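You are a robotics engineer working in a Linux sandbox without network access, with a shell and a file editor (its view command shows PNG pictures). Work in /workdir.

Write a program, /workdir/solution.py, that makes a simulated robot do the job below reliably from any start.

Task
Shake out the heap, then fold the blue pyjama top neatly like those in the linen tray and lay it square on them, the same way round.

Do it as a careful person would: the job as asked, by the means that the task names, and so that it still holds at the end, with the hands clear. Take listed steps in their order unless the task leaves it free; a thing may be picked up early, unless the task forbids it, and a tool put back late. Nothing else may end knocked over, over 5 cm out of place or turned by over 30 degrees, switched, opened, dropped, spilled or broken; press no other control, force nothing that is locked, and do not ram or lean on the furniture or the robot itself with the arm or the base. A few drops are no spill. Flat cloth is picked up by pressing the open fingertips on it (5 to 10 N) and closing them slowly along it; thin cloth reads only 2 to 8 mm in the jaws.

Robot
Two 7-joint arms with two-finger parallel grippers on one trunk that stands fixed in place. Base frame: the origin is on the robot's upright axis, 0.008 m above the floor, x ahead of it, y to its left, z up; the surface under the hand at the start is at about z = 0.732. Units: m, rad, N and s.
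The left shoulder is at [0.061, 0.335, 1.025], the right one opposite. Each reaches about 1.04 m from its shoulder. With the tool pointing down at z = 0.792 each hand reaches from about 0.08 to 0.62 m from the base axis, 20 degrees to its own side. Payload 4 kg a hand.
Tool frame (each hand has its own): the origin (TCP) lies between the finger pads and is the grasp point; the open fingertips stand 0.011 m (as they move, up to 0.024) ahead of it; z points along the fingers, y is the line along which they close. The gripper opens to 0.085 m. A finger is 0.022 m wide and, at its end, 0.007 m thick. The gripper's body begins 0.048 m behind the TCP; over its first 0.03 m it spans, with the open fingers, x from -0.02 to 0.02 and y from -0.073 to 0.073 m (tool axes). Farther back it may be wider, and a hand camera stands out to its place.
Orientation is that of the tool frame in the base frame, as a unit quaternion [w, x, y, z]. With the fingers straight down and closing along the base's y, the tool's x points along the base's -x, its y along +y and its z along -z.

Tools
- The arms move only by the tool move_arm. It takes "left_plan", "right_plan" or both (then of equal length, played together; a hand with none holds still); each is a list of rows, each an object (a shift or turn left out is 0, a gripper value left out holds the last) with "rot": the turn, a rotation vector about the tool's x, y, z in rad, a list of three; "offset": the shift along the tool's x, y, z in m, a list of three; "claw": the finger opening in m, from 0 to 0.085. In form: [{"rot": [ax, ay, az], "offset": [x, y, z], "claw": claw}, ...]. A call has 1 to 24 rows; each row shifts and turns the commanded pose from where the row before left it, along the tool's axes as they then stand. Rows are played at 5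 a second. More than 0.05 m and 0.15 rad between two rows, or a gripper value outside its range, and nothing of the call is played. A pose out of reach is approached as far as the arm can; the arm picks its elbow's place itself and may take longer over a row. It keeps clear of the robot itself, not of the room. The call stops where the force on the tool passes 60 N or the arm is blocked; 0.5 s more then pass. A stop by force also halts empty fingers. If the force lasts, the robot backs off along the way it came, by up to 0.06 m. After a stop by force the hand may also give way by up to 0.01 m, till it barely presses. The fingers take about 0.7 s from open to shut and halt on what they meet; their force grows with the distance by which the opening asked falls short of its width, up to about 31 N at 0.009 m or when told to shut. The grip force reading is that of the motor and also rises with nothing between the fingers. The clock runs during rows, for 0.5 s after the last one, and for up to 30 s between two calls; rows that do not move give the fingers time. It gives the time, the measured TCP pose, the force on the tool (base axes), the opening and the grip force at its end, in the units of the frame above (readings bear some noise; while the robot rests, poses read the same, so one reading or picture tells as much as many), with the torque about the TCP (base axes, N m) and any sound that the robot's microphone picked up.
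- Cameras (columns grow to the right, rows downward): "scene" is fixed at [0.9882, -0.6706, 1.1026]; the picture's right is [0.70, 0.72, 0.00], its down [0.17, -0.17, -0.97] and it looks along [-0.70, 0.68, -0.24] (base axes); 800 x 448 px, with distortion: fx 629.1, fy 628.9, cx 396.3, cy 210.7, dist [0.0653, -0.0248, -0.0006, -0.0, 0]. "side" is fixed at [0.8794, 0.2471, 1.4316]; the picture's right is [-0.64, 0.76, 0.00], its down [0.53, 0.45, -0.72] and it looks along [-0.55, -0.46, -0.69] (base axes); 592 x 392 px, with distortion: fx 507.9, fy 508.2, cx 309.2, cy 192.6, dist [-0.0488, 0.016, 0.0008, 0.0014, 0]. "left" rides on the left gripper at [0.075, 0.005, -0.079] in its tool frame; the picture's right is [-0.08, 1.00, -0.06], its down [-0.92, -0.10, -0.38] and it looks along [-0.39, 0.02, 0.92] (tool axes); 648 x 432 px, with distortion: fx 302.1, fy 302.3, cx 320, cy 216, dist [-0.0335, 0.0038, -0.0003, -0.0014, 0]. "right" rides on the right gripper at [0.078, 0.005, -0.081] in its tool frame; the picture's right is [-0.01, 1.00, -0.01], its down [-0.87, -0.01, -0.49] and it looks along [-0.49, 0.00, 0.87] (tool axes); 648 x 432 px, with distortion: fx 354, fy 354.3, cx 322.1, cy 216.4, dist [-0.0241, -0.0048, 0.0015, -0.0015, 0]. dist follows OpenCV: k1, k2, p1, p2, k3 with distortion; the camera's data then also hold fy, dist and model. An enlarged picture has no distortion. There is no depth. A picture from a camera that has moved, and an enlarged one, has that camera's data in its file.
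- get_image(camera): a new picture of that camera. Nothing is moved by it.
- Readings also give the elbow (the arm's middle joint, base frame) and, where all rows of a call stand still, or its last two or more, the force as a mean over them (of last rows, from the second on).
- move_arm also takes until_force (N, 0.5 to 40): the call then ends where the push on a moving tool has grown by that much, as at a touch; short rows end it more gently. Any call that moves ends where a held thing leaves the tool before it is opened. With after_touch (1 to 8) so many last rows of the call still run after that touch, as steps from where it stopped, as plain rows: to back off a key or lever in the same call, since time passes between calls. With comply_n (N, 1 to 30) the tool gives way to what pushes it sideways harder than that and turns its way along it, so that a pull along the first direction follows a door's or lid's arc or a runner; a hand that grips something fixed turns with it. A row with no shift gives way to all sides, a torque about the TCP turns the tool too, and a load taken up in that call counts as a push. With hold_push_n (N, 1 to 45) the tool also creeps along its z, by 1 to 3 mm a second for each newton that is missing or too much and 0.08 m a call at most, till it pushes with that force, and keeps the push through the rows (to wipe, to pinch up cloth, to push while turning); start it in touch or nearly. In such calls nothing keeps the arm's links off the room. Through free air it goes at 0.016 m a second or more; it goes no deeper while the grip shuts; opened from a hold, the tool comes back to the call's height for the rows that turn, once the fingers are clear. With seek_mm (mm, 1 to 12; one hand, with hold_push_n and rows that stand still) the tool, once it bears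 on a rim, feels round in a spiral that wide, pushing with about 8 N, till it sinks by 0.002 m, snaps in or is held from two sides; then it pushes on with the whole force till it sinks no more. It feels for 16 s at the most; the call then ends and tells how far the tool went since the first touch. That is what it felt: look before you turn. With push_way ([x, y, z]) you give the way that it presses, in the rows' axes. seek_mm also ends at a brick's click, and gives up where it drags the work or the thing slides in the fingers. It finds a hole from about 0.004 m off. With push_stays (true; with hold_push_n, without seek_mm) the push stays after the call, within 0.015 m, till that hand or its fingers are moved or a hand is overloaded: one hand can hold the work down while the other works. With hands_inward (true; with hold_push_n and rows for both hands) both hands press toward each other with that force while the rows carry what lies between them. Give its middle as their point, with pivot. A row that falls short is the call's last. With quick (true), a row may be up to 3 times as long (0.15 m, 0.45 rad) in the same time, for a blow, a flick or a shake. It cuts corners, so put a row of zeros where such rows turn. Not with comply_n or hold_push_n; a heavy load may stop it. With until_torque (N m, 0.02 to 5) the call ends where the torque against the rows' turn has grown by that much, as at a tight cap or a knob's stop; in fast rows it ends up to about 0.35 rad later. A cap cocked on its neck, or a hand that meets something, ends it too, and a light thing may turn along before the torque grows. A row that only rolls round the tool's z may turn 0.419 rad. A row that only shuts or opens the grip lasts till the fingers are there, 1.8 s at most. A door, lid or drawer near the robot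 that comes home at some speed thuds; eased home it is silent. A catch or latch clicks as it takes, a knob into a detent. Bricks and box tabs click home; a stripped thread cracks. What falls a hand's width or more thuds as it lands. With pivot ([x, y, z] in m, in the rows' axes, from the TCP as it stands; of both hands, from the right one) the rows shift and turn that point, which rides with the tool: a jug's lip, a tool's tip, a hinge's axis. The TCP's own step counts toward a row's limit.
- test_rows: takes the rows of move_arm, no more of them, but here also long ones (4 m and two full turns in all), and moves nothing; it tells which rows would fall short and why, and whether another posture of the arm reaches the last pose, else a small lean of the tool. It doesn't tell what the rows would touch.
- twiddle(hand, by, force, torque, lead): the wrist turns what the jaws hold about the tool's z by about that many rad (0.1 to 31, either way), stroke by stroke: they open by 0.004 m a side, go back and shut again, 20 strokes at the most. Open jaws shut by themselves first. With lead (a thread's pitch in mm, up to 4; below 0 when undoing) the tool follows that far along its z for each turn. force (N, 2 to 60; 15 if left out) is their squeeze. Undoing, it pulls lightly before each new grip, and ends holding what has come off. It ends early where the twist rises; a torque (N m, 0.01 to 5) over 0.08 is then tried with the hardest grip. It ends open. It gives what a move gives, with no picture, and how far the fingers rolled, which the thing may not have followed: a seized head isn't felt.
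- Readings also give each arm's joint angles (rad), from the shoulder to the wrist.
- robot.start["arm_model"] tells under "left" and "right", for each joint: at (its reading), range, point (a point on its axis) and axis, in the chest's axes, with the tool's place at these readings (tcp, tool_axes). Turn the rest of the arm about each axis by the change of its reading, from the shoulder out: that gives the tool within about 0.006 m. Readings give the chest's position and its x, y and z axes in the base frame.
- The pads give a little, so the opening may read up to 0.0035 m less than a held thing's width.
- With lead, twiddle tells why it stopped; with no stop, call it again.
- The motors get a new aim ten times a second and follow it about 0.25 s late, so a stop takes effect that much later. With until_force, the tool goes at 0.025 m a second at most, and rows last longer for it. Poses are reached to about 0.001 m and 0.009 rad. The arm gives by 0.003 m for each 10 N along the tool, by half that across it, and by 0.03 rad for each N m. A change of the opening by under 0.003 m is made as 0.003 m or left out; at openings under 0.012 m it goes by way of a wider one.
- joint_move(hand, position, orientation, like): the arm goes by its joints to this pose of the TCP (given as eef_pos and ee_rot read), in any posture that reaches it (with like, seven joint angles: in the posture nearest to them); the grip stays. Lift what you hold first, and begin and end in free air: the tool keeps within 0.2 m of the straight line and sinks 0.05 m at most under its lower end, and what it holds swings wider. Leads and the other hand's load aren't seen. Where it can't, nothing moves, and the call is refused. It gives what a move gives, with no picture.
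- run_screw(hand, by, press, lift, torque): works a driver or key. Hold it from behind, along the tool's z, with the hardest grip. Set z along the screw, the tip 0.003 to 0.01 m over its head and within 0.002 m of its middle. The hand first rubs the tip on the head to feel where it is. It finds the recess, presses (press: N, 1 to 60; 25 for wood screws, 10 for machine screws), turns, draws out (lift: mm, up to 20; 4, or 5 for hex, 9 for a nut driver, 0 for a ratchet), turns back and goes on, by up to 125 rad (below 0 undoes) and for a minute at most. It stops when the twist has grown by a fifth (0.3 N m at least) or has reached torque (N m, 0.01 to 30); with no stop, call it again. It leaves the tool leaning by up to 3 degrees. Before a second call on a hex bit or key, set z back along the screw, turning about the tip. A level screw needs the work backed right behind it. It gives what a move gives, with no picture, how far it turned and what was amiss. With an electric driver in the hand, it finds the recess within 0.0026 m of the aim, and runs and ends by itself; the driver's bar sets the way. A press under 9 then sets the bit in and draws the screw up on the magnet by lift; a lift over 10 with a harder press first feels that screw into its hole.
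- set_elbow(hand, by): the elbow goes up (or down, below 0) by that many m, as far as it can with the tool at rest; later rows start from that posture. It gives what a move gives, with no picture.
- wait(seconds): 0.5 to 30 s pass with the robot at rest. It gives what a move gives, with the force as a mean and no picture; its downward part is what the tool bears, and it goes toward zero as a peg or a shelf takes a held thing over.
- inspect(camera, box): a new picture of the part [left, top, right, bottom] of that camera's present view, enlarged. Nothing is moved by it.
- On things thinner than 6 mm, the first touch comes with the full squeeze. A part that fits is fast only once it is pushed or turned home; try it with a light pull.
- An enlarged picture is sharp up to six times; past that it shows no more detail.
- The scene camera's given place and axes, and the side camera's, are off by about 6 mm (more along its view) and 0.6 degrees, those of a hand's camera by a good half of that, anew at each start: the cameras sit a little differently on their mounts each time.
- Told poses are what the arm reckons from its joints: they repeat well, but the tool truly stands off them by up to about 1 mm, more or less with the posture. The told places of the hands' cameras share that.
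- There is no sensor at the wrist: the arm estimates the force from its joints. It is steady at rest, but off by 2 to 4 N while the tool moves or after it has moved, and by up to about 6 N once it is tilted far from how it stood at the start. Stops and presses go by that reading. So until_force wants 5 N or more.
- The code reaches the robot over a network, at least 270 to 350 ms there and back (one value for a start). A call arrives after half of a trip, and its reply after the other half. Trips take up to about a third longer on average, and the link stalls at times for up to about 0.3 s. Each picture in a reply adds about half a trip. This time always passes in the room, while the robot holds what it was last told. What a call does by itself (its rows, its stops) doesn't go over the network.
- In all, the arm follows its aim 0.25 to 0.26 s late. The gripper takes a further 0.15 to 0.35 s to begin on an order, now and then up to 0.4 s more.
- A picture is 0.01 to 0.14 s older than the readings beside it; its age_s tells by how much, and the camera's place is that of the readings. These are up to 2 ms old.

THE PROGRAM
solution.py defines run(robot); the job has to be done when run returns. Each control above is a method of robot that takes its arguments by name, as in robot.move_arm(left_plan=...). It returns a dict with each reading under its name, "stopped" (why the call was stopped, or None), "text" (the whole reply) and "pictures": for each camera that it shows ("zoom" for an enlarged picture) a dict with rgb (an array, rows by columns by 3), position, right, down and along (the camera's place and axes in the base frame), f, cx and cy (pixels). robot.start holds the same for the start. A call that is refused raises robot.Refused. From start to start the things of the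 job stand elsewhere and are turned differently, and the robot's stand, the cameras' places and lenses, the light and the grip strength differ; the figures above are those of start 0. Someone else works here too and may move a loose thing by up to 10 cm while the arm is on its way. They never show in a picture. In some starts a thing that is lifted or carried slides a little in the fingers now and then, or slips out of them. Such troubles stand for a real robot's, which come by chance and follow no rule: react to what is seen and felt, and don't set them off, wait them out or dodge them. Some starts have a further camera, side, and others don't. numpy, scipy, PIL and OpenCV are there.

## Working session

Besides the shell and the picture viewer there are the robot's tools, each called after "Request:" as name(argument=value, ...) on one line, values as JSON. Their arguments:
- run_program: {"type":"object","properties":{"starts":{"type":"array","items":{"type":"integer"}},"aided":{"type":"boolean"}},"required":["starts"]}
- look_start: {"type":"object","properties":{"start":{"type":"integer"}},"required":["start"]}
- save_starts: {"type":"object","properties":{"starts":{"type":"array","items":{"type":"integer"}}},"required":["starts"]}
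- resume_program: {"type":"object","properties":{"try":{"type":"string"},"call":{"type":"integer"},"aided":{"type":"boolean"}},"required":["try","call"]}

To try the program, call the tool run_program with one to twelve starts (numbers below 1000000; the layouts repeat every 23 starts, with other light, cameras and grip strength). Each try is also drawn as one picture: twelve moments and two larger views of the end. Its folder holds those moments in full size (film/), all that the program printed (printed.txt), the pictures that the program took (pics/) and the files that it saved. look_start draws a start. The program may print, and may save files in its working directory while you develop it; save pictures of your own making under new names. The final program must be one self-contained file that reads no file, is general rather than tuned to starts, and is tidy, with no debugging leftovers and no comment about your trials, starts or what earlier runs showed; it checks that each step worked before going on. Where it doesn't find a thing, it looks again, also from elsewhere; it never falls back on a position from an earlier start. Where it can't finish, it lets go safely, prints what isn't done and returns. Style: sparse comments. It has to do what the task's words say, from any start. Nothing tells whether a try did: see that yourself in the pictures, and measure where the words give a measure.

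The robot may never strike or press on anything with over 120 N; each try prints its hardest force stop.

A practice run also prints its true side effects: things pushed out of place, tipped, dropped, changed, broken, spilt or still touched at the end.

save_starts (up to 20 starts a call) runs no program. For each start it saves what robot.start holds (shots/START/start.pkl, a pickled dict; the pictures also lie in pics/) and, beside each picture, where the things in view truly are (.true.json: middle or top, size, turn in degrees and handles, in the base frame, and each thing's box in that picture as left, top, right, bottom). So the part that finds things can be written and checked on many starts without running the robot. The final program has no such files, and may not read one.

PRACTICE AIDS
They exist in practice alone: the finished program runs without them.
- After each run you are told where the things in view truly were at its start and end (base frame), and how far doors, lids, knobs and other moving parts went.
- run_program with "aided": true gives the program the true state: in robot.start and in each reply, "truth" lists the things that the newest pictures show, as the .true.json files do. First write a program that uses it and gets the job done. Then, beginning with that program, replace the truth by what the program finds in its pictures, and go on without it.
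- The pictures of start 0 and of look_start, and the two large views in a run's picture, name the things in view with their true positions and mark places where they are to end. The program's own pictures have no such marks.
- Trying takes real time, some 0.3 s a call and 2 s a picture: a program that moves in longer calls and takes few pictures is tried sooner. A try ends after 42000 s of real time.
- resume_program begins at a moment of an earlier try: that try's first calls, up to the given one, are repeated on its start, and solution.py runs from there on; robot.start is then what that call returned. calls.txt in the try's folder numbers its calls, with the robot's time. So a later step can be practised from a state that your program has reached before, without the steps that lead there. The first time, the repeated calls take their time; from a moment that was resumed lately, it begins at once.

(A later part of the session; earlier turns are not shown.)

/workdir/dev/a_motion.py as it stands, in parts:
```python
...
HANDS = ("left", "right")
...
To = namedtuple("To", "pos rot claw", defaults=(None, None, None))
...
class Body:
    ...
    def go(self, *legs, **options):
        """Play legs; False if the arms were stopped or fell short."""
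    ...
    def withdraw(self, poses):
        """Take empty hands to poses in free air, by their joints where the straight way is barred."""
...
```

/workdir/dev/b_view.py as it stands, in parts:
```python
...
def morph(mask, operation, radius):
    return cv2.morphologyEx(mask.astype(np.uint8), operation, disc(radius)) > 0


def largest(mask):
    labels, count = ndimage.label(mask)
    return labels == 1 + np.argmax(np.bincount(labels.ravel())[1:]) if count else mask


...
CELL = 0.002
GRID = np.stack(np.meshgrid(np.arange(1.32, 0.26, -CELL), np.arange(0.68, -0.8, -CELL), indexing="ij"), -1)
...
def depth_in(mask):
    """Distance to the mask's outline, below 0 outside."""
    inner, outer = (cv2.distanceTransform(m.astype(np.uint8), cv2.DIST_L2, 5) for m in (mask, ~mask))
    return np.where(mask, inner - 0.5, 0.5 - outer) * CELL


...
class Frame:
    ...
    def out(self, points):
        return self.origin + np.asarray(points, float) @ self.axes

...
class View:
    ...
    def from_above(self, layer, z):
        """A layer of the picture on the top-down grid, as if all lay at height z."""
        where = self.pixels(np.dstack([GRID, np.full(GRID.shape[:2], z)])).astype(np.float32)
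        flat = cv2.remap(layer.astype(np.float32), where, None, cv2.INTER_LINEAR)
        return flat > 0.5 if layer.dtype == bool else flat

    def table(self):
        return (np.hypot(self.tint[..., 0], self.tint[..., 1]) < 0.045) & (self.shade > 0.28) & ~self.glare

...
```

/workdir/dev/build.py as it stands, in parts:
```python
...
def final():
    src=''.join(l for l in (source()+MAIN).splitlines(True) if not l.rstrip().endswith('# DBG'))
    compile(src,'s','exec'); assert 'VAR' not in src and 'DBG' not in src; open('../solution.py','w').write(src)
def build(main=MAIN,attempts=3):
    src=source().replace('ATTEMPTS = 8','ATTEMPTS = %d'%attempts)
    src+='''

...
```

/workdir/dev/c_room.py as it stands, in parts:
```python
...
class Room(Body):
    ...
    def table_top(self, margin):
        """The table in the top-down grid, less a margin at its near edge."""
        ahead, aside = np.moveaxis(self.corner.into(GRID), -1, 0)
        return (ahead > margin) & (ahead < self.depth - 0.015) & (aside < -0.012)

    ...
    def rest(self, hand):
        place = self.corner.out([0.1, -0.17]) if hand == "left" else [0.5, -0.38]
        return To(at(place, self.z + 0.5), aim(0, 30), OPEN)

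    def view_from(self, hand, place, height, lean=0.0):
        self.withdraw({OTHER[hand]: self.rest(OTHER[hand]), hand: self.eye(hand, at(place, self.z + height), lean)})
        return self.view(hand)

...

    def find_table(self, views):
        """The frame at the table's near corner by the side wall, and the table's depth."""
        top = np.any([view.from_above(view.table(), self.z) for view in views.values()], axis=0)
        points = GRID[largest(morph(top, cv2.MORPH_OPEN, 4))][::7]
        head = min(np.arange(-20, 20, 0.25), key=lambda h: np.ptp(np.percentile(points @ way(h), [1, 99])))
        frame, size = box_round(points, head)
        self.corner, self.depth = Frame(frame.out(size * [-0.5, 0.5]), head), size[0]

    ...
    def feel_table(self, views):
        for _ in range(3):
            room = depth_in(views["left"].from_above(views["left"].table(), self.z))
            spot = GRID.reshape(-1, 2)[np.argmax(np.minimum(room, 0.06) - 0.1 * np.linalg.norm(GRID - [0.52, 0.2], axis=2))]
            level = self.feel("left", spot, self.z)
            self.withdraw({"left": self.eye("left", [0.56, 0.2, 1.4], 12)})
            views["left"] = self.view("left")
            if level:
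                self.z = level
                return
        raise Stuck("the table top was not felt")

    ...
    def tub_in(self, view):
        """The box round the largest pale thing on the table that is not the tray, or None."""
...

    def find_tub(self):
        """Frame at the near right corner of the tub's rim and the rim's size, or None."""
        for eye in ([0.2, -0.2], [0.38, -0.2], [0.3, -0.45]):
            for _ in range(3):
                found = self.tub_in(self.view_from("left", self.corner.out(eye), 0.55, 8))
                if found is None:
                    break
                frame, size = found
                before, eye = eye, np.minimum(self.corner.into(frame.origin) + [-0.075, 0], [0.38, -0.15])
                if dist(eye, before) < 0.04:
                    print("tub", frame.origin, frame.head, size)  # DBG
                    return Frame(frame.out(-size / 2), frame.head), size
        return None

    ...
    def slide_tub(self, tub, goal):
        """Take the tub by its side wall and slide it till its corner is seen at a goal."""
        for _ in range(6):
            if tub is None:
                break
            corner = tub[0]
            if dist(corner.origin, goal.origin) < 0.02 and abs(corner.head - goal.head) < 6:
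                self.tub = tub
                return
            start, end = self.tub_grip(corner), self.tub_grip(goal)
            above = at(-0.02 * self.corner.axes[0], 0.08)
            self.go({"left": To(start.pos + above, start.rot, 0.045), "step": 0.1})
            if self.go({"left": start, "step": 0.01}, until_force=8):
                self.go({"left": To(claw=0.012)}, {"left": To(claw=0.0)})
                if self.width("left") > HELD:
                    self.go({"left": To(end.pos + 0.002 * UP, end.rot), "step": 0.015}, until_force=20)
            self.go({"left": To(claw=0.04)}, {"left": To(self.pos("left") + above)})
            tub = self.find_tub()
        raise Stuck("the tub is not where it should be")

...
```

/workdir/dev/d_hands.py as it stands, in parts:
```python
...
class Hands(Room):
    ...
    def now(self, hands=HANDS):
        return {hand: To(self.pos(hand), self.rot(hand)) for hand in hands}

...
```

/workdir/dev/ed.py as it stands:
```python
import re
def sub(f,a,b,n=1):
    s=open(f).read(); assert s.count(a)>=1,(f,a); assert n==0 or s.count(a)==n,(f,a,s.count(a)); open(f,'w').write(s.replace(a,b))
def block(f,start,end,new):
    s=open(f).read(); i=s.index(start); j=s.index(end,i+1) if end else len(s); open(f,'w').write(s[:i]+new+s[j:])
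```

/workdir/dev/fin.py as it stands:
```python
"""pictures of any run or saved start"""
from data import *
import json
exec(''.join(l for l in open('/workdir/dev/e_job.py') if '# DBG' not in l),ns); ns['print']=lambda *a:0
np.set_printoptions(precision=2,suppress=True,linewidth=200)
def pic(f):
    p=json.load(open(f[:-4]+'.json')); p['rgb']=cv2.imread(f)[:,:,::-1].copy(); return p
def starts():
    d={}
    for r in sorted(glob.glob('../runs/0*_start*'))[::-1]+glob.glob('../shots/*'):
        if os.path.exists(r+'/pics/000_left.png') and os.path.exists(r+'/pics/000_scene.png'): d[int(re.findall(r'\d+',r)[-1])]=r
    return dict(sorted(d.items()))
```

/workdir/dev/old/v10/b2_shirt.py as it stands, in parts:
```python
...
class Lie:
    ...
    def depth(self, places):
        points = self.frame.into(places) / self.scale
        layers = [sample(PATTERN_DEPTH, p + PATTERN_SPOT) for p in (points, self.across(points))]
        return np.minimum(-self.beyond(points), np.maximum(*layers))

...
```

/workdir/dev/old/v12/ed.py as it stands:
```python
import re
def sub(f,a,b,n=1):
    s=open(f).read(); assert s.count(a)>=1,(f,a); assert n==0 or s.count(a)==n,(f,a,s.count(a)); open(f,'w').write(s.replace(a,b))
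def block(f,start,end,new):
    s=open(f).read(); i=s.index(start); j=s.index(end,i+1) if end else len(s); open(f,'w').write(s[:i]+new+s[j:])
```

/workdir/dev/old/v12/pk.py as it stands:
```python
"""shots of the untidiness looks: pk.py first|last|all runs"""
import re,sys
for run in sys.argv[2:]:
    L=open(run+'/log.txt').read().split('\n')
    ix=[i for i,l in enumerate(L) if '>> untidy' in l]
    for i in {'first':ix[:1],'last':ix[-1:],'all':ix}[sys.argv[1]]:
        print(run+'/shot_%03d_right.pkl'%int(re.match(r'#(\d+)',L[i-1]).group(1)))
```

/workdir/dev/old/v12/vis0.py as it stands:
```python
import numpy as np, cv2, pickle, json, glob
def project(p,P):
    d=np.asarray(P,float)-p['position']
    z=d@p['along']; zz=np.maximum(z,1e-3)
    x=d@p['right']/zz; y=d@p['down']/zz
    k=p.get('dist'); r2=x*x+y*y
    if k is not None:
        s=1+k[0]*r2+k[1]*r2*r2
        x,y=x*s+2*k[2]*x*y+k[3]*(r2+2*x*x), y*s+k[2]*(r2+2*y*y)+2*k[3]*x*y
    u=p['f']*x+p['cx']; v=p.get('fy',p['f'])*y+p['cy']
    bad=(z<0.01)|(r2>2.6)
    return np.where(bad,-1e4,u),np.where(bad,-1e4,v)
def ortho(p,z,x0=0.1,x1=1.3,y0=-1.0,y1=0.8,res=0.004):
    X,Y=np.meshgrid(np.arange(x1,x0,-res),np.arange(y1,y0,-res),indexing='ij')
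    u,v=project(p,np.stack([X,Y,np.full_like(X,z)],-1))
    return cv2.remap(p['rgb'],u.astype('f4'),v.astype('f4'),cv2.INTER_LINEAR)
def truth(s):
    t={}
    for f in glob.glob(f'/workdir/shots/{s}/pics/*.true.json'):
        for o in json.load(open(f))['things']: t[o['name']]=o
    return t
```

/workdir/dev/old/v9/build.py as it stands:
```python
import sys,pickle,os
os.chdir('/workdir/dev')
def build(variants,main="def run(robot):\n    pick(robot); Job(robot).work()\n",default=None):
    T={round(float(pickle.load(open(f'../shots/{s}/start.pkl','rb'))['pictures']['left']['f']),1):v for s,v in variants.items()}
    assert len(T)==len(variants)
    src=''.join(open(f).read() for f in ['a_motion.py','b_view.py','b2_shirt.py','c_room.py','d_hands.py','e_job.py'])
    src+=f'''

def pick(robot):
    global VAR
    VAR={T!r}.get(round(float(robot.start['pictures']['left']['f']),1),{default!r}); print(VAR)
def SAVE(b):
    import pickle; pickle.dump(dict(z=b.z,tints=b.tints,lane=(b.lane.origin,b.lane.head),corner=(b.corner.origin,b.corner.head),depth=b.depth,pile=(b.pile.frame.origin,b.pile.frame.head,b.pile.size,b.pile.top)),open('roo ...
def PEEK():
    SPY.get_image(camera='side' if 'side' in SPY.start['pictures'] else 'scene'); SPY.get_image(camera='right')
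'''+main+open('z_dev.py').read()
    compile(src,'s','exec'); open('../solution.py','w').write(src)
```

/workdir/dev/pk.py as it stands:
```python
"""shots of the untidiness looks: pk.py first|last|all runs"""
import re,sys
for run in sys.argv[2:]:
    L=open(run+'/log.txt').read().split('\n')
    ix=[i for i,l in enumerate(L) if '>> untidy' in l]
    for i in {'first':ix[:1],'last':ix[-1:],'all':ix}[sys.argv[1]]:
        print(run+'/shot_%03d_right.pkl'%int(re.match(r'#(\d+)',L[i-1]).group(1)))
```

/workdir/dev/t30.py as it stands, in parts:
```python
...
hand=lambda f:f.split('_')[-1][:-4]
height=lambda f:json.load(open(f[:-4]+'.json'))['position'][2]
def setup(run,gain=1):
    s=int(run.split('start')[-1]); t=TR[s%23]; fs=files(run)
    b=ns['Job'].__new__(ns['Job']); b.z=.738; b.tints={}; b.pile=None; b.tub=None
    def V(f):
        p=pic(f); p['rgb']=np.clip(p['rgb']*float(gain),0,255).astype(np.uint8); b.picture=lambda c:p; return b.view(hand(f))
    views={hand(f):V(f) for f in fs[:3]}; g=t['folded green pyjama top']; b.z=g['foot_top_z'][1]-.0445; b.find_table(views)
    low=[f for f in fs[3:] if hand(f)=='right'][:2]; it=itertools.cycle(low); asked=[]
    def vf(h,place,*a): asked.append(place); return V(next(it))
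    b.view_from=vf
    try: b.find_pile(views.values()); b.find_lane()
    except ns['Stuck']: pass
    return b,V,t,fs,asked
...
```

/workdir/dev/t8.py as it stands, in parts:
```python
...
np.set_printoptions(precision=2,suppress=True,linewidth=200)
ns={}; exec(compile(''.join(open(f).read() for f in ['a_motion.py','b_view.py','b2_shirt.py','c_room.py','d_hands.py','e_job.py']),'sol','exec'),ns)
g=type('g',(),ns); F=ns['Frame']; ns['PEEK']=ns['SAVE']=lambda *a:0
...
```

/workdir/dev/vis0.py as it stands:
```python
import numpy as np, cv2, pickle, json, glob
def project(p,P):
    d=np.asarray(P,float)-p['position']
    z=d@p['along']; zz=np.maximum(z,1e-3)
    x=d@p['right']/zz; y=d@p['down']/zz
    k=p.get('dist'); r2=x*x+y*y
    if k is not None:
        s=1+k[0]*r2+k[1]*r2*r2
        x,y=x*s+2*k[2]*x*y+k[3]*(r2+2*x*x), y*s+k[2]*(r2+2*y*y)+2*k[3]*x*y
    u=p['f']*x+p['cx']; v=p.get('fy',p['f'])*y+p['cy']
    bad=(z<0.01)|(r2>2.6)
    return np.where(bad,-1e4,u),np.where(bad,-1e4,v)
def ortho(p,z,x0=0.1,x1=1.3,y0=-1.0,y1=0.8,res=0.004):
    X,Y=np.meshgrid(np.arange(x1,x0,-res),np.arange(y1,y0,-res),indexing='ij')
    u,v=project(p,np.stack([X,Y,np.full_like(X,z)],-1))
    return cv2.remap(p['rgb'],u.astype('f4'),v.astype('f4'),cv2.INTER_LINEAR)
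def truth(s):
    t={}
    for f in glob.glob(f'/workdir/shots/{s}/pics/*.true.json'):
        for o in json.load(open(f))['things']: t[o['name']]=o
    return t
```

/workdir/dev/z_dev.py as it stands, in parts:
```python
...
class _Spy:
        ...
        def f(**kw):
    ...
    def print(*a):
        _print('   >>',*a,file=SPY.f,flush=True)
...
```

View /workdir/view/a.jpg

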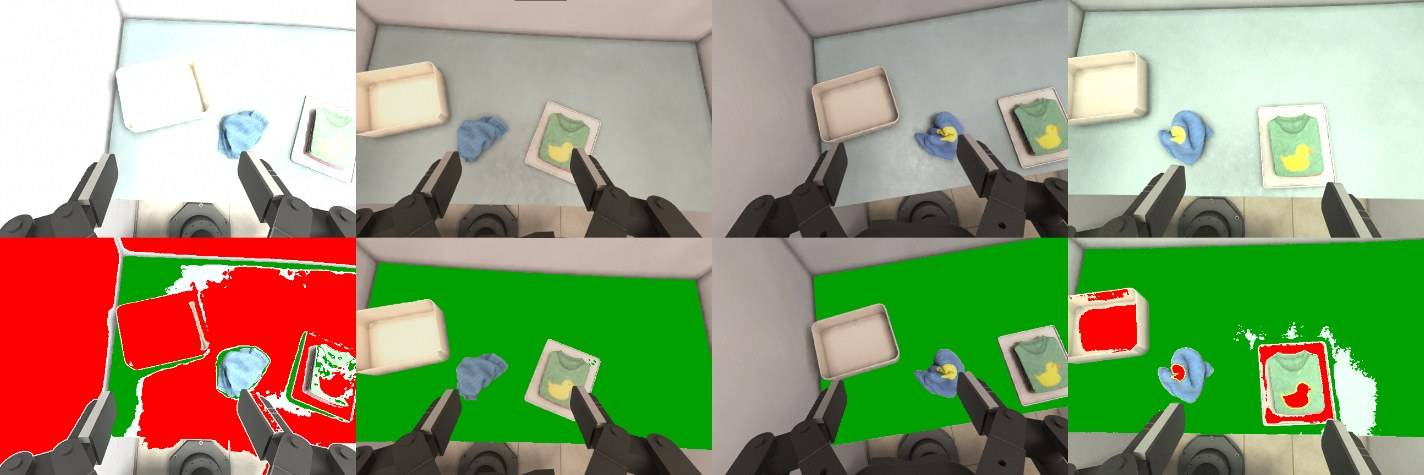

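```bash
cd /workdir/dev; python3 - <<'E'
from ed import *
sub('c_room.py','''    def find_table(self, views):
        """The frame at the table's near corner by the side wall, and the table's depth."""
        top = np.any([view.from_above(view.table(), self.z) for view in views.values()], axis=0)
        points = GRID[largest(morph(top, cv2.MORPH_OPEN, 4))][::7]
''','''    def bare_table(self, views):
        top = np.any([view.from_above(view.table(), self.z) for view in views.values()], axis=0)
        return largest(morph(top, cv2.MORPH_OPEN, 4))

    def find_table(self, views):
        """The frame at the table's near corner by the side wall, and the table's depth."""
        points = GRID[self.bare_table(views)][::7]
''')
sub('c_room.py','room = depth_in(views["left"].from_above(views["left"].table(), self.z))','room = depth_in(self.bare_table(views))')
sub('c_room.py','''            views["left"] = self.view("left")
''','''            views.update({hand: self.view(hand) for hand in HANDS})
''')
sub('c_room.py','''    def find_tub(self):
''','''    def tub_view(self, place):
        """A view from above a place, by the right hand's camera if the table dazzles the left one."""
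        view = self.view_from("left", place, 0.55, 8)
        if (view.from_above(view.glare, self.z) & self.table_top(0)).sum() * CELL ** 2 > 0.19:
            view = self.view_from("right", place, 0.55, 8)
            self.withdraw({"right": self.rest("right")})
        return view

    def find_tub(self):
''')
sub('c_room.py','self.tub_in(self.view_from("left", self.corner.out(eye), 0.55, 8))','self.tub_in(self.tub_view(self.corner.out(eye)))')
sub('c_room.py','''            self.go({"left": To(start.pos + above, start.rot, 0.045), "step": 0.1})
''','''            self.go({"left": To(start.pos + 1.5 * above, start.rot, 0.045), "step": 0.07},
                    {"left": To(start.pos + 0.8 * above), "step": 0.015})
''')
sub('t30.py',"views={hand(f):V(f) for f in fs[:3]};","n=4 if height(fs[3])>1.33 else 3; views={hand(f):V(f) for f in fs[:n]}; fs=fs[n-3:];")
from build import *
build(attempts=2)
E
cat t8.py | head -40; python3 t30.py 1 ../runs/03[4-8]_start*
```

```text
from mock import *
import time,traceback,collections
np.set_printoptions(precision=2,suppress=True,linewidth=200)
ns={}; exec(compile(''.join(open(f).read() for f in ['a_motion.py','b_view.py','b2_shirt.py','c_room.py','d_hands.py','e_job.py']),'sol','exec'),ns)
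g=type('g',(),ns); F=ns['Frame']; ns['PEEK']=ns['SAVE']=lambda *a:0
ns['print']=lambda *a: print('  ',*a) if a[0]=='BARRED' else 0
def rect(fr,a,c): return g.Sight(g.filled(fr.out(np.array([[1,1],[1,-1],[-1,-1],[-1,1]])*[a/2,c/2])),None)
def attempt(name,st,f):
    b=make(ns,'Job',st); log=[]; go=b.go; b.tub=F(b.lane.out([.47,0]),b.lane.head),np.array([.25,.32]); b.look=lambda: 0
    def go2(*l,**o):
        r=go(*l,**o)
        if b.width('left')<.01 and b.width('right')<.01:
            bar=b.bar(); log.append(' '.join('%s%4d,%3d,%3d'%(h[0],g.wrap(g.yaw_of(b.rot(h))-bar.head),*np.degrees(np.arcsin([b.rot(h)[:2,2]@g.way(bar.head+a) for a in(90,0)]))) for h in g.HANDS))
        return r
    b.go=go2
    try: f(b); b.go=go; g.Job.look(b)
    except ns['Stuck'] as e:
        print(name,st,e,[(f.name,f.lineno) for f in traceback.extract_tb(sys.exc_info()[2])][2:-1],b.joints('left'),b.joints('right'))
    if len(sys.argv)>2: print(name,'%2d'%st,' |'.join(log))
which=sys.argv[1]
for st in ROOMS:
    lane=make(ns,'Job',st).lane; fr=F(lane.out([.235,0]),lane.head); m=g.filled(fr.out(g.SLEEVES_OUT))
    if 't' in which:
        for side in (1,-1): attempt(f'tuck{side:2d}',st,lambda b:b.tuck(m,F(fr.out([0,.09*side]),fr.head),side))
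    def stack(b):
        def ft(): b.withdraw({"right": b.eye("right", g.at(b.pile.frame.origin - [0.06, 0], b.z + 0.55))}); return b.pile.frame,[.3,.26]
        b.find_tray=ft; b.find_pile=lambda v:0; b.silhouette=lambda *a:rect(fr,.43,.158)
        b.push_tray(b.lane.out([b.lane.into(b.pile.frame.origin)[0], -0.32])); b.stack(); b.pat(); b.close_look(b.pile.frame.origin,0); b.close_look(b.pile.frame.origin,0); b.return_tray(); g.Job.look(b); b.trail(b.pile.frame.origin,.08)
    def tub(b):
        c=[F([.64,b.corner.out([.3,-.37])[1]],8)]; b.tub=None
        b.tub_in=lambda v:(F(c[0].out([.125,.16]),c[0].head),np.array([.25,.32])); S=b.slide_tub
        def sl(a,goal): c[0]=goal; S(a,goal)
        b.slide_tub=sl; b.park_tub(); print(st,b.lane.into(b.tub[0].origin)); b.return_tub(); b.retire()
    if 'b' in which: attempt('tub',st,tub)
    if 's' in which:
        attempt('sh',st,lambda b:b.spread_by_shoulders(m,F(fr.out([.05,0]),fr.head)))
        attempt('shstrip',st,lambda b:b.spread_by_shoulders(rect(fr,.43,.168).mask,F(fr.out([.05,0]),fr.head)))
    if 'p' in which: attempt('stack',st,stack)
    if 'h' in which:
        attempt('hemside',st,lambda b:b.spread_by_hem(lane.out([[.11,-.2],[.39,-.2]]),True))Traceback (most recent call last):
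  File "/workdir/dev/t30.py", line 24, in <module>
    b,V,t,fs,asked=setup(run,float(sys.argv[1])); g=t['folded green pyjama top']; name=run.split('runs/')[1]
                   ~~~~~^^^^^^^^^^^^^^^^^^^^^^^^
  File "/workdir/dev/t30.py", line 14, in setup
    n=4 if height(fs[3])>1.33 else 3; views={hand(f):V(f) for f in fs[:n]}; fs=fs[n-3:]; g=t['folded green pyjama top']; b.z=g['foot_top_z'][1]-.0445; b.find_table(views)
                  ~~^^^
IndexError: list index out of range
```

```bash
cd /workdir/dev; for n in $(ls ../runs | cut -c1-3 | sort -u | tail -22); do f=$(ls -d ../runs/${n}_* | head -1); echo -n "$n:$(ls -d ../runs/${n}_* | wc -l):$(ls $f/pics | wc -l) "; done; echo; python3 t8.py tphbs 2>&1 | tail -30 | cut -c1-200; python3 t30.py 1 ../runs/024_start* ../runs/038_start*
```

```text
013:1:14 014:12:90 015:12:112 017:12:112 018:12:106 023:10:54 024:12:126 025:1:12 026:1:20 027:1:18 028:1:18 029:1:18 030:1:18 031:1:18 032:1:18 033:1:18 034:1:18 035:1:18 036:1:18 037:12:98 038:12:106 044:12:46 
Traceback (most recent call last):
  File "/workdir/dev/t8.py", line 34, in <module>
    if 'b' in which: attempt('tub',st,tub)
                     ~~~~~~~^^^^^^^^^^^^^^
  File "/workdir/dev/t8.py", line 16, in attempt
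    try: f(b); b.go=go; g.Job.look(b)
         ~^^^
  File "/workdir/dev/t8.py", line 33, in tub
    b.slide_tub=sl; b.park_tub(); print(st,b.lane.into(b.tub[0].origin)); b.return_tub(); b.retire()
                    ~~~~~~~~~~^^
  File "sol", line 710, in park_tub
  File "sol", line 674, in find_tub
  File "sol", line 665, in tub_view
AttributeError: 'NoneType' object has no attribute 'from_above'
038_start154 no pile; first guess off by 7.1530283627141475
23 [ 10.  -1.   3.   0. 213. 176.  41. 803.   0.   1. 253. 321.] [ 4.  3.  4.  0.  1.  1.  3.  5.  3.  6.  3. 11.]
024_start122 [ 13.  -5.  -3.   1. 212. 177.  45. 801.  -0. -13. 253. 288.]
024_start85 [ 17. -10.   3.   1. 210. 176.  40. 812.   2. -11. 252. 291.]
038_start145 [ 13.  -6.  -1.   0. 212. 176.  43. 802.   6. -21. 253. 291.]
```

```bash
cd /workdir/dev; python3 - <<'E'
from ed import *
sub('t8.py',"; b.tub=None\n","; b.tub=None\n        b.view=lambda h:type('v',(),dict(glare=0,from_above=lambda *a:np.full(g.GRID.shape[:2],'z' in which)))()\n")
E
python3 t8.py tphbs 2>&1 | tail -30 | cut -c1-200; echo; python3 t8.py bz 2>&1 | tail -30 | cut -c1-200
```

```text
8 [0.49 0.01]
9 [0.47 0.  ]
   BARRED the wall or the tub 7
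10 [0.5  0.09]
11 [0.49 0.  ]
12 [0.5  0.02]
13 [0.5 0.1]
14 [0.47 0.01]
15 [0.51 0.06]
   BARRED the wall or the tub 7
16 [0.5  0.04]
17 [0.48 0.02]
   BARRED the wall or the tub 7
18 [0.5  0.01]
19 [0.5  0.04]

8 [0.49 0.01]
9 [0.47 0.  ]
10 [0.49 0.09]
11 [0.49 0.  ]
   BARRED the left arm's reach 1
tub 12 a move is barred by the left arm's reach [('park_tub', 723), ('sl', 33), ('slide_tub', 703), ('go2', 11)] [ 1.17  1.13  1.03  1.74  1.2  -0.21 -2.25] [-0.2  -0.04 -0.02  1.38 -0.09  1.29  0.18]
13 [0.5 0.1]
14 [0.47 0.01]
15 [0.51 0.06]
16 [0.5  0.04]
17 [0.48 0.02]
   BARRED the left arm's reach 1
tub 18 a move is barred by the left arm's reach [('park_tub', 723), ('sl', 33), ('slide_tub', 703), ('go2', 11)] [ 0.98  0.97  0.6   1.7   1.83  0.16 -2.69] [-0.25 -0.04 -0.06  1.39 -0.1   1.27  0.18]
   BARRED the left arm's reach 1
tub 19 a move is barred by the left arm's reach [('park_tub', 723), ('sl', 33), ('slide_tub', 703), ('go2', 11)] [ 1.18  1.18  1.09  1.78  1.08 -0.29 -2.16] [-0.2  -0.04 -0.02  1.41 -0.09  1.25  0.18]
```

```bash
cd /workdir/dev; python3 - <<'E'
from ed import *
sub('c_room.py','''            view = self.view_from("right", place, 0.55, 8)
            self.withdraw({"right": self.rest("right")})
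''','''            before = self.now()
            view = self.view_from("right", place, 0.55, 8)
            self.withdraw(before)
''')
sub('t8.py',"print('  ',*a) if","print('  ',*a,[f.name for f in traceback.extract_stack()][2:-3]) if")
E
python3 t8.py tphs 2>&1 | tail -30 | cut -c1-200; echo; python3 t8.py bz 2>&1 | tail -30 | cut -c1-200
```

```text
   BARRED the wall or the tub 7 ['<lambda>', 'spread_by_hem', 'lay', 'carry']
   BARRED the wall or the tub 7 ['<lambda>', 'spread_by_hem', 'lay', 'carry']
   BARRED the wall or the tub 7 ['<lambda>', 'spread_by_hem', 'lay', 'carry']

8 [0.49 0.01]
9 [0.47 0.  ]
10 [0.5  0.09]
11 [0.49 0.  ]
12 [0.5  0.02]
13 [0.5 0.1]
14 [0.47 0.01]
15 [0.51 0.06]
16 [0.5  0.04]
17 [0.48 0.02]
18 [0.5  0.01]
19 [0.5  0.04]
```

```bash
cd /workdir/dev; python3 -c "
from build import *
final()
import shutil; shutil.copy('../solution.py','old/final2.py')
build(attempts=2)"; wc -l ../solution.py
```

```text
1308 ../solution.py
```

Request:
run_program(starts=[143,154,2098,2077,2067,2042,2008,2052,2029,2074,2020,2085], aided=true)

```text
start 143: the program ran to its end; ended at 918 s after 343 calls; force stops 0; side effects: none; picture: runs/045_start143/film.png
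truly, at the start (base frame, m): blue pyjama top middle [0.625, -0.078, 0.774], its own corners (two of the hem, then the upper outer ends) [[0.719, -0.053, 0.751], [0.628, -0.063, 0.751], [0.476, -0.03, 0.75], [0.7, -0.138, 0.75]], the middle of its top edge [0.53, -0.063, 0.755], 25% lying open; folded green pyjama top middle [0.676, -0.424, 0.785], turned -65.0 degrees; folded pink pyjama top middle [0.679, -0.433, 0.764], turned -68.0 degrees; linen tray middle [0.677, -0.429, 0.755], turned -67.0 degrees
truly, at the end (base frame, m): blue pyjama top middle [0.669, -0.413, 0.809], its own corners (two of the hem, then the upper outer ends) [[0.719, -0.354, 0.801], [0.759, -0.404, 0.801], [0.69, -0.376, 0.81], [0.729, -0.409, 0.805]], the middle of its top edge [0.783, -0.37, 0.797], 27% lying open
real 8631

start 154: the program ran to its end; ended at 745 s after 258 calls; force stops 0; side effects: none; picture: runs/045_start154/film.png
truly, at the start (base frame, m): blue pyjama top middle [0.634, -0.022, 0.768], its own corners (two of the hem, then the upper outer ends) [[0.653, -0.097, 0.739], [0.631, -0.046, 0.74], [0.566, 0.031, 0.739], [0.709, -0.03, 0.739]], the middle of its top edge [0.609, 0.041, 0.748], 19% lying open; folded green pyjama top middle [0.663, -0.348, 0.774], turned -93.0 degrees; folded pink pyjama top middle [0.661, -0.36, 0.753], turned -96.0 degrees; linen tray middle [0.662, -0.353, 0.743], turned -94.0 degrees; wash tub middle [0.789, 0.329, 0.783], turned -89.0 degrees
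truly, at the end (base frame, m): blue pyjama top middle [0.649, -0.342, 0.799], its own corners (two of the hem, then the upper outer ends) [[0.717, -0.315, 0.795], [0.724, -0.364, 0.792], [0.714, -0.327, 0.799], [0.682, -0.341, 0.794]], the middle of its top edge [0.762, -0.338, 0.786], 29% lying open
real 7514

start 2098: the program ran to its end; ended at 476 s after 184 calls; force stops 0; side effects: none; picture: runs/045_start2098/film.png
truly, at the start (base frame, m): blue pyjama top middle [0.625, -0.078, 0.774], its own corners (two of the hem, then the upper outer ends) [[0.719, -0.053, 0.751], [0.628, -0.063, 0.751], [0.476, -0.03, 0.75], [0.7, -0.138, 0.75]], the middle of its top edge [0.53, -0.063, 0.755], 25% lying open; folded green pyjama top middle [0.676, -0.424, 0.785], turned -65.0 degrees; folded pink pyjama top middle [0.679, -0.433, 0.764], turned -68.0 degrees; linen tray middle [0.677, -0.429, 0.755], turned -67.0 degrees
truly, at the end (base frame, m): blue pyjama top middle [0.668, -0.425, 0.809], its own corners (two of the hem, then the upper outer ends) [[0.728, -0.366, 0.805], [0.753, -0.467, 0.809], [0.678, -0.364, 0.811], [0.708, -0.423, 0.808]], the middle of its top edge [0.783, -0.386, 0.797], 28% lying open
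real 5199

start 2077: the program ran to its end; ended at 496 s after 188 calls; force stops 0; side effects: none; picture: runs/045_start2077/film.png
truly, at the start (base frame, m): blue pyjama top middle [0.603, -0.003, 0.78], its own corners (two of the hem, then the upper outer ends) [[0.588, 0.056, 0.749], [0.609, 0.018, 0.75], [0.638, -0.035, 0.749], [0.489, -0.003, 0.749]], the middle of its top edge [0.64, -0.055, 0.767], 20% lying open; folded green pyjama top middle [0.645, -0.317, 0.784], turned -78.0 degrees; folded pink pyjama top middle [0.648, -0.322, 0.763], turned -80.0 degrees; linen tray middle [0.645, -0.323, 0.754], turned -79.0 degrees
truly, at the end (base frame, m): blue pyjama top middle [0.633, -0.317, 0.807], its own corners (two of the hem, then the upper outer ends) [[0.709, -0.297, 0.8], [0.691, -0.32, 0.797], [0.676, -0.26, 0.813], [0.68, -0.311, 0.802]], the middle of its top edge [0.747, -0.286, 0.796], 27% lying open
real 5326

start 2067: the program ran to its end; ended at 463 s after 176 calls; force stops 0; side effects: none; picture: runs/045_start2067/film.png
truly, at the start (base frame, m): blue pyjama top middle [0.603, 0.006, 0.775], its own corners (two of the hem, then the upper outer ends) [[0.55, -0.045, 0.74], [0.571, 0.005, 0.762], [0.656, -0.004, 0.74], [0.566, 0.065, 0.74]], the middle of its top edge [0.61, 0.033, 0.74], 17% lying open; wash tub middle [0.755, 0.36, 0.784], turned -77.0 degrees; folded green pyjama top middle [0.616, -0.398, 0.775], turned -80.0 degrees; folded pink pyjama top middle [0.619, -0.404, 0.754], turned -83.0 degrees
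truly, at the end (base frame, m): blue pyjama top middle [0.611, -0.403, 0.798], its own corners (two of the hem, then the upper outer ends) [[0.685, -0.374, 0.787], [0.718, -0.438, 0.789], [0.644, -0.369, 0.805], [0.672, -0.396, 0.799]], the middle of its top edge [0.719, -0.39, 0.787], 27% lying open
real 4909

start 2042: the program ran to its end; ended at 103 s after 48 calls; force stops 0; side effects: none; picture: runs/045_start2042/film.png
truly, at the start (base frame, m): blue pyjama top middle [0.657, -0.081, 0.776], its own corners (two of the hem, then the upper outer ends) [[0.627, -0.108, 0.747], [0.666, -0.096, 0.786], [0.693, -0.189, 0.747], [0.599, -0.009, 0.747]], the middle of its top edge [0.733, -0.116, 0.751], 19% lying open; folded green pyjama top middle [0.632, -0.445, 0.782], turned -112.0 degrees; folded pink pyjama top middle [0.627, -0.45, 0.761], turned -115.0 degrees; linen tray middle [0.629, -0.449, 0.751], turned -114.0 degrees
truly, at the end (base frame, m): blue pyjama top middle [0.657, -0.081, 0.776], its own corners (two of the hem, then the upper outer ends) [[0.627, -0.108, 0.747], [0.666, -0.096, 0.786], [0.693, -0.189, 0.747], [0.599, -0.009, 0.747]], the middle of its top edge [0.733, -0.116, 0.751], 19% lying open
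real 108

start 2008: the program ran to its end; ended at 449 s after 176 calls; force stops 0; side effects: none; picture: runs/045_start2008/film.png
truly, at the start (base frame, m): blue pyjama top middle [0.603, -0.003, 0.78], its own corners (two of the hem, then the upper outer ends) [[0.588, 0.056, 0.749], [0.609, 0.018, 0.75], [0.638, -0.035, 0.749], [0.489, -0.003, 0.749]], the middle of its top edge [0.64, -0.055, 0.767], 20% lying open; folded green pyjama top middle [0.645, -0.318, 0.784], turned -78.0 degrees; folded pink pyjama top middle [0.648, -0.322, 0.763], turned -80.0 degrees; linen tray middle [0.645, -0.323, 0.754], turned -79.0 degrees
truly, at the end (base frame, m): blue pyjama top middle [0.635, -0.319, 0.808], its own corners (two of the hem, then the upper outer ends) [[0.69, -0.255, 0.803], [0.692, -0.383, 0.798], [0.697, -0.307, 0.804], [0.7, -0.305, 0.796]], the middle of its top edge [0.758, -0.298, 0.797], 30% lying open
real 4673

start 2052: the program ran to its end; ended at 419 s after 164 calls; force stops 0; side effects: none; picture: runs/045_start2052/film.png
truly, at the start (base frame, m): blue pyjama top middle [0.625, -0.078, 0.774], its own corners (two of the hem, then the upper outer ends) [[0.719, -0.053, 0.751], [0.628, -0.063, 0.751], [0.476, -0.03, 0.75], [0.7, -0.138, 0.75]], the middle of its top edge [0.53, -0.063, 0.755], 25% lying open; folded green pyjama top middle [0.676, -0.424, 0.785], turned -65.0 degrees; folded pink pyjama top middle [0.679, -0.433, 0.764], turned -68.0 degrees; linen tray middle [0.677, -0.429, 0.755], turned -67.0 degrees
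truly, at the end (base frame, m): blue pyjama top middle [0.668, -0.423, 0.809], its own corners (two of the hem, then the upper outer ends) [[0.737, -0.353, 0.801], [0.746, -0.433, 0.802], [0.68, -0.365, 0.809], [0.716, -0.434, 0.808]], the middle of its top edge [0.777, -0.376, 0.797], 28% lying open
real 4256

start 2029: the program ran to its end; ended at 419 s after 163 calls; force stops 0; side effects: none; picture: runs/045_start2029/film.png
truly, at the start (base frame, m): blue pyjama top middle [0.625, -0.078, 0.774], its own corners (two of the hem, then the upper outer ends) [[0.719, -0.053, 0.751], [0.628, -0.063, 0.751], [0.476, -0.03, 0.75], [0.7, -0.138, 0.75]], the middle of its top edge [0.53, -0.063, 0.755], 25% lying open; folded green pyjama top middle [0.676, -0.424, 0.785], turned -65.0 degrees; folded pink pyjama top middle [0.679, -0.433, 0.764], turned -68.0 degrees; linen tray middle [0.677, -0.429, 0.755], turned -67.0 degrees; wash tub middle [0.771, 0.28, 0.794], turned -72.0 degrees
truly, at the end (base frame, m): blue pyjama top middle [0.67, -0.435, 0.81], its own corners (two of the hem, then the upper outer ends) [[0.733, -0.365, 0.805], [0.747, -0.416, 0.803], [0.694, -0.4, 0.809], [0.7, -0.463, 0.81]], the middle of its top edge [0.775, -0.403, 0.798], 26% lying open
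real 4350

start 2074: the program ran to its end; ended at 518 s after 187 calls; force stops 0; side effects: none; picture: runs/045_start2074/film.png
truly, at the start (base frame, m): blue pyjama top middle [0.589, -0.024, 0.767], its own corners (two of the hem, then the upper outer ends) [[0.644, 0.014, 0.74], [0.575, -0.023, 0.74], [0.522, -0.119, 0.74], [0.468, -0.038, 0.745]], the middle of its top edge [0.604, -0.049, 0.784], 21% lying open; folded green pyjama top middle [0.608, -0.401, 0.775], turned -88.0 degrees; folded pink pyjama top middle [0.609, -0.408, 0.754], turned -90.0 degrees; linen tray middle [0.607, -0.406, 0.744], turned -89.0 degrees
truly, at the end (base frame, m): blue pyjama top middle [0.602, -0.403, 0.797], its own corners (two of the hem, then the upper outer ends) [[0.677, -0.374, 0.789], [0.673, -0.427, 0.793], [0.679, -0.364, 0.794], [0.645, -0.435, 0.796]], the middle of its top edge [0.719, -0.394, 0.787], 29% lying open
real 5277

start 2020: the program ran to its end; ended at 466 s after 175 calls; force stops 0; side effects: none; picture: runs/045_start2020/film.png
truly, at the start (base frame, m): blue pyjama top middle [0.607, -0.072, 0.768], its own corners (two of the hem, then the upper outer ends) [[0.545, -0.07, 0.741], [0.579, -0.08, 0.741], [0.688, -0.146, 0.741], [0.506, -0.07, 0.74]], the middle of its top edge [0.676, -0.07, 0.743], 20% lying open
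truly, at the end (base frame, m): blue pyjama top middle [0.648, -0.446, 0.798], its own corners (two of the hem, then the upper outer ends) [[0.743, -0.441, 0.794], [0.7, -0.52, 0.798], [0.675, -0.408, 0.804], [0.685, -0.477, 0.794]], the middle of its top edge [0.759, -0.475, 0.788], 27% lying open
real 4831

start 2085: the program ran to its end; ended at 583 s after 216 calls; force stops 0; side effects: none; picture: runs/045_start2085/film.png
truly, at the start (base frame, m): blue pyjama top middle [0.667, -0.034, 0.773], its own corners (two of the hem, then the upper outer ends) [[0.732, -0.039, 0.745], [0.651, -0.033, 0.745], [0.583, 0.032, 0.744], [0.712, -0.122, 0.744]], the middle of its top edge [0.566, -0.027, 0.748], 22% lying open; folded green pyjama top middle [0.637, -0.364, 0.779], turned -91.0 degrees; folded pink pyjama top middle [0.636, -0.376, 0.758], turned -93.0 degrees; linen tray middle [0.636, -0.369, 0.749], turned -92.0 degrees; wash tub middle [0.799, 0.296, 0.788], turned -67.0 degrees
truly, at the end (base frame, m): blue pyjama top middle [0.631, -0.35, 0.803], its own corners (two of the hem, then the upper outer ends) [[0.719, -0.311, 0.797], [0.682, -0.444, 0.815], [0.655, -0.322, 0.812], [0.664, -0.373, 0.796]], the middle of its top edge [0.744, -0.33, 0.791], 29% lying open
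real 6245
```

```bash
cd /workdir/dev; for r in ../runs/045_start*; do echo $r; grep -E '>> (Trying|Not done|untidy|BARRED|print share|Trace)' $r/log.txt | cut -c1-150; done; python3 meas.py $(python3 pk.py all ../runs/045_start*); echo; cut -c1-190 ../runs/045_start2042/log.txt | sed -n '18,70p'
```

```text
../runs/045_start143
   >> print share 0.2317241379310345 0.7531034482758621 0.0
   >> untidy [ 0.427 -0.139  0.023  0.614  0.449  0.475  0.346 -0.215 -0.829  0.527  0.98   0.255]
   >> Trying again: the top does not lie neatly on the pile
   >> Trying again: the fingers caught no cloth
   >> Trying again: the fingers caught no cloth
   >> print share 0.0 1.0 0.0
   >> untidy [ 0.506 -0.355  0.094 -0.14   0.599 -0.496 -0.002 -0.345 -0.465  0.061  0.149  0.111]
../runs/045_start154
   >> print share 0.0 1.0 0.0
   >> Trying again: a side was not folded straight
   >> print share 0.36551724137931035 0.6055172413793104 0.0
   >> untidy [ 0.199  0.482  0.254  0.289  0.453  0.771  0.056 -0.147  0.48   0.848  0.411  0.198]
../runs/045_start2008
   >> print share 0.2896551724137931 0.6924137931034483 -64.49892077786718
   >> untidy [ 0.366  0.286  0.284  0.042  0.65   0.328  0.465 -0.18  -0.352  0.389  0.283  0.265]
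../runs/045_start2020
   >> print share 0.0 1.0 -85.94775018365473
   >> untidy [ 0.325  0.332  0.273  0.054  0.598  0.385 -0.113 -0.296  0.126  0.555  0.279  0.082]
../runs/045_start2029
   >> print share 0.2924137931034483 0.6841379310344827 -42.52233196282381
   >> untidy [ 0.114 -0.478 -0.009  0.388  0.105 -0.09   0.225 -0.442 -0.459  0.211  0.401  0.127]
../runs/045_start2042
   >> Trying again: a move was refused (it found no way there; nothing moved)
   >> Trying again: a move was refused (it found no way there; nothing moved)
   >> Not done: the top does not lie neatly folded on the pile
   >> Not done: a move was refused (it found no way there; nothing moved)
../runs/045_start2052
   >> print share 0.2882758620689655 0.7006896551724138 -48.03632267563276
   >> untidy [ 0.406  0.271  0.083  0.045  0.49   0.315  0.014 -0.397 -0.241  0.378  0.259  0.184]
../runs/045_start2067
   >> untidy [ 0.302 -0.407  0.075  0.5    0.377  0.092 -0.023 -0.03  -0.233  0.341  0.458  0.329]
../runs/045_start2074
   >> print share 0.0 1.0 0.0
   >> untidy [ 0.389 -0.13   0.303  0.428  0.693  0.298  0.011  0.237  0.549  0.286  0.811  0.311]
../runs/045_start2077
   >> print share 0.0 1.0 -67.72015370498399
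   >> untidy [ 0.28   0.031  0.134 -0.173  0.414 -0.142  0.021 -0.374  0.172  0.585  0.191  0.16 ]
../runs/045_start2085
   >> print share 0.0 1.0 -62.46508215055037
   >> Trying again: a side was not folded straight
   >> untidy [ 0.6    0.841 -0.2    0.279  0.4    1.119 -0.17   0.434  0.849  0.527  0.807  0.132]
   >> Trying again: the top does not lie neatly on the pile
   >> Not done: the top does not lie neatly folded on the pile
../runs/045_start2098
   >> print share 0.0 1.0 -81.64343329350278
   >> untidy [ 0.2    0.09   0.277  0.001  0.477  0.091  0.114 -0.303 -0.656  0.677  0.339  0.352]
143_136    gre dsize [-1.  5.] turn -4 fill 0.89 far,near,l,r [6. 2. 1. 9.] w 166 172 180 199 neck [115. -26.] hem [65. 11.] [ 67. -31.] thick 33 0.28
143_316    gre dsize [  8. -17.] turn 0 fill 0.94 far,near,l,r [ 8.  5. -6. -8.] w 169 173 175 174 neck [112.  -8.] hem [60. 33.] [ 76. -30.] thick 33 0.27
154_232    gre dsize [ 3. 17.] turn 2 fill 0.89 far,near,l,r [ 4.  6. 16.  6.] w 180 188 199 210 neck [100.  11.] hem [53. 31.] [ 63. -17.] thick 36 0.28
2008_150   gre dsize [7. 5.] turn 0 fill 0.91 far,near,l,r [ 1. 12.  6.  2.] w 170 189 195 195 neck [114.  -4.] hem [56. 52.] [ 31. -73.] thick 34 0.3
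2020_149   gre dsize [-0. -3.] turn 5 fill 0.92 far,near,l,r [-1.  9.  7. -4.] w 171 177 185 189 neck [100.   1.] hem [76. 31.] [ 54. -57.] thick 32 0.27
2029_137   gre dsize [-5. -5.] turn 2 fill 0.92 far,near,l,r [  4.  -2. -13.   9.] w 170 175 183 186 neck [ 99. -20.] hem [76. 32.] [ 68. -22.] thick 35 0.26
2052_137   gre dsize [4. 2.] turn 4 fill 0.93 far,near,l,r [ 8.  3.  9. -1.] w 180 188 194 194 neck [107.  -1.] hem [81. 36.] [ 56. -39.] thick 34 0.28
2067_149   gre dsize [-3. -1.] turn -2 fill 0.91 far,near,l,r [ 4.  1. -7.  9.] w 171 175 187 192 neck [102. -13.] hem [71.  9.] [ 92. -60.] thick 35 0.27
2074_159   gre dsize [6. 6.] turn 2 fill 0.89 far,near,l,r [ 4. 10.  2.  6.] w 171 180 190 198 neck [109.  -1.] hem [68. 22.] [ 62. -31.] thick 32 0.29
2077_162   gre dsize [ 2. -7.] turn 2 fill 0.92 far,near,l,r [ 0.  8.  3. -6.] w 173 175 180 187 neck [104.   4.] hem [65.  3.] [ 43. -16.] thick 32 0.27
2085_192   gre dsize [-0. 22.] turn 5 fill 0.88 far,near,l,r [15. -8. 25.  3.] w 193 197 211 197 neck [106.  30.] hem [80. 48.] [ 46. -85.] thick 34 0.29
2098_157   gre dsize [ 6. -0.] turn 2 fill 0.90 far,near,l,r [ 5.  8.  5. -1.] w 172 177 184 193 neck [109. -11.] hem [67. 30.] [ 48. -72.] thick 35 0.28

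#17 [43s] t=None get_image camera=right
#18 [46s] t=43.1 move_arm left_plan=2 right_plan=2 quick=True | L [0.586 0.235 1.179] F[-0.3 -1.4 -3.7] w84.7 ey0.32 q[ 0.3  0.1  0.1  1.5  0.2  0.9 -0.3] | R [ 0.5   -0.379  1.245] F[ 1.4  
#19 [47s] t=None get_image camera=left
#20 [49s] t=45.7 move_arm left_plan=2 right_plan=2 | L [0.586 0.235 1.258] F[-0.9 -1.4 -2.9] w84.7 ey0.32 q[ 0.3  0.1  0.1  1.2  0.1  1.2 -0.3] | R [ 0.5   -0.379  1.325] F[ 2.1 -0.4 -0.7] w
#21 [50s] t=47.3 joint_move hand=left | L [0.506 0.276 1.245] F[-0.4 -0.1 -3. ] w84.7 ey0.34 q[ 0.3 -0.   0.1  1.4  0.1  1.3 -0.2]
   >> Trying again: a move was refused (it found no way there; nothing moved)
#22 [53s] t=50.5 move_arm left_plan=4 right_plan=4 | L [0.486 0.275 1.31 ] F[ 0.7 -0.9 -3.4] w34.8 ey0.34 q[ 0.3 -0.   0.1  1.2  0.1  1.5 -0.2] | R [ 0.479 -0.379  1.39 ] F[ 1.9 -0.5 -1.2] w
#23 [55s] t=52.7 move_arm left_plan=2 right_plan=2 quick=True | L [0.585 0.236 1.178] F[-0.8 -0.3 -3.8] w85.1 ey0.32 q[ 0.3  0.1  0.1  1.5  0.2  0.9 -0.3] | R [ 0.5   -0.38   1.247] F[1.5 0.
#24 [56s] t=None get_image camera=left
#25 [58s] t=55.7 move_arm left_plan=1 right_plan=1 quick=True | L [0.724 0.222 1.176] F[-1.6 -0.3 -3.5] w85.1 ey0.30 q[ 0.2  0.4 -0.   1.   0.2  1.  -0.2] | R [ 0.5   -0.38   1.246] F[-0.1  
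#26 [59s] t=None get_image camera=left
#27 [62s] t=60.0 move_arm left_plan=4 right_plan=4 quick=True | L [0.507 0.274 1.247] F[-0.4 -0.1 -3.1] w85.1 ey0.34 q[ 0.2 -0.  -0.   1.4  0.1  1.3 -0.2] | R [0.647 0.138 1.113] F[ 1.3 -0.9
#28 [65s] t=63.1 joint_move hand=right | R [0.649 0.138 1.114] F[ 2.2  0.5 -0.1] w85.1 ey-0.09 q[ 0.9  0.8  0.1  0.5  0.3  1.3 -0.8]
#29 [66s] t=None get_image camera=right
#30 [69s] t=67.2 move_arm left_plan=4 right_plan=4 quick=True | L [0.723 0.223 1.176] F[-2.9 -1.1 -3.5] w85.1 ey0.30 q[ 0.2  0.4 -0.   1.1  0.2  1.  -0.2] | R [ 0.503 -0.379  1.243] F[ 1.4  
   >> tub [0.815 0.227] 12.5 [0.25  0.318]
#31 [72s] t=70.1 move_arm left_plan=9 quick=True | L [0.77  0.062 0.889] F[-2.  -1.4 -3.9] w45.1 ey0.07 q[ 0.9  1.   0.6  1.4  0.6  0.3 -1.4]
#32 [75s] t=74.3 move_arm left_plan=7 until_force=8 | L [0.788 0.062 0.825] F[-1.8 -1.1 -4.5] w45.1 ey0.05 q[ 0.9  1.1  0.6  1.3  0.5  0.3 -1.4]
#33 [77s] t=76.4 move_arm left_plan=2 | L [0.788 0.062 0.825] F[-0.8 -1.3 -4.9] w4.0 ey0.05 q[ 0.9  1.1  0.6  1.3  0.5  0.3 -1.4]
#34 [89s] t=83.8 move_arm left_plan=11 until_force=20 | L [0.949 0.039 0.826] F[-0.5 -0.8 -5.8] w4.0 ey0.17 q[ 0.4  1.3  0.1  0.5  0.5  0.5 -0.7]
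#35 [91s] t=85.8 move_arm left_plan=3 | L [0.928 0.04  0.904] F[-2.  -1.2 -8. ] w40.0 ey0.17 q[ 0.4  1.2  0.1  0.7  0.5  0.5 -0.7]
#36 [94s] t=88.8 move_arm left_plan=4 right_plan=4 quick=True | L [0.587 0.234 1.176] F[-1.  -0.7 -3.4] w85.1 ey0.33 q[ 0.1  0.1 -0.2  1.5  0.2  0.9 -0.4] | R [ 0.499 -0.382  1.247] F[ 1.6  
#37 [95s] t=None get_image camera=left
#38 [96s] t=90.6 move_arm left_plan=2 right_plan=2 | L [0.587 0.235 1.256] F[-0.3 -0.1 -3.2] w85.1 ey0.33 q[ 0.1  0.1 -0.2  1.2  0.2  1.2 -0.3] | R [ 0.499 -0.382  1.326] F[1.1 0.7 0. ] w85.
#39 [98s] t=93.0 joint_move hand=left | L [0.506 0.276 1.246] F[-1.7 -0.9 -3.3] w85.1 ey0.34 q[ 0.  -0.  -0.2  1.4  0.1  1.3 -0.2]
   >> Trying again: a move was refused (it found no way there; nothing moved)
#40 [101s] t=95.8 move_arm left_plan=4 right_plan=4 | L [0.485 0.276 1.31 ] F[-0.1 -1.1 -2.5] w34.8 ey0.34 q[ 0.  -0.  -0.2  1.2  0.1  1.5 -0.2] | R [ 0.479 -0.381  1.391] F[ 2.3  0.6 -1.1] 
   >> Not done: the top does not lie neatly folded on the pile
#41 [103s] t=97.9 move_arm left_plan=2 right_plan=2 quick=True | L [0.587 0.234 1.178] F[-0.9 -1.4 -3.6] w85.1 ey0.33 q[ 0.1  0.1 -0.2  1.5  0.2  0.9 -0.4] | R [ 0.499 -0.38   1.245] F[1.6 0
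#42 [104s] t=None get_image camera=left
#43 [105s] t=99.7 move_arm left_plan=2 right_plan=2 | L [0.587 0.234 1.258] F[-0.5 -0.9 -4.5] w85.1 ey0.33 q[ 0.1  0.1 -0.2  1.2  0.2  1.2 -0.3] | R [ 0.499 -0.38   1.325] F[ 0.8  0.3 -1.5] 
#44 [106s] t=101.5 joint_move hand=left | L [0.505 0.276 1.246] F[ 0.9 -1.1 -4. ] w85.1 ey0.34 q[ 0.  -0.  -0.2  1.4  0.1  1.3 -0.2]
   >> Not done: a move was refused (it found no way there; nothing moved)
#45 [108s] t=103.2 move_arm left_plan=1 right_plan=1 quick=True | L [0.506 0.275 1.246] F[-0.7 -0.7 -3.9] w85.1 ey0.34 q[ 0.  -0.  -0.2  1.4  0.1  1.3 -0.2] | R [ 0.5   -0.38   1.246] F[ 1.7
```

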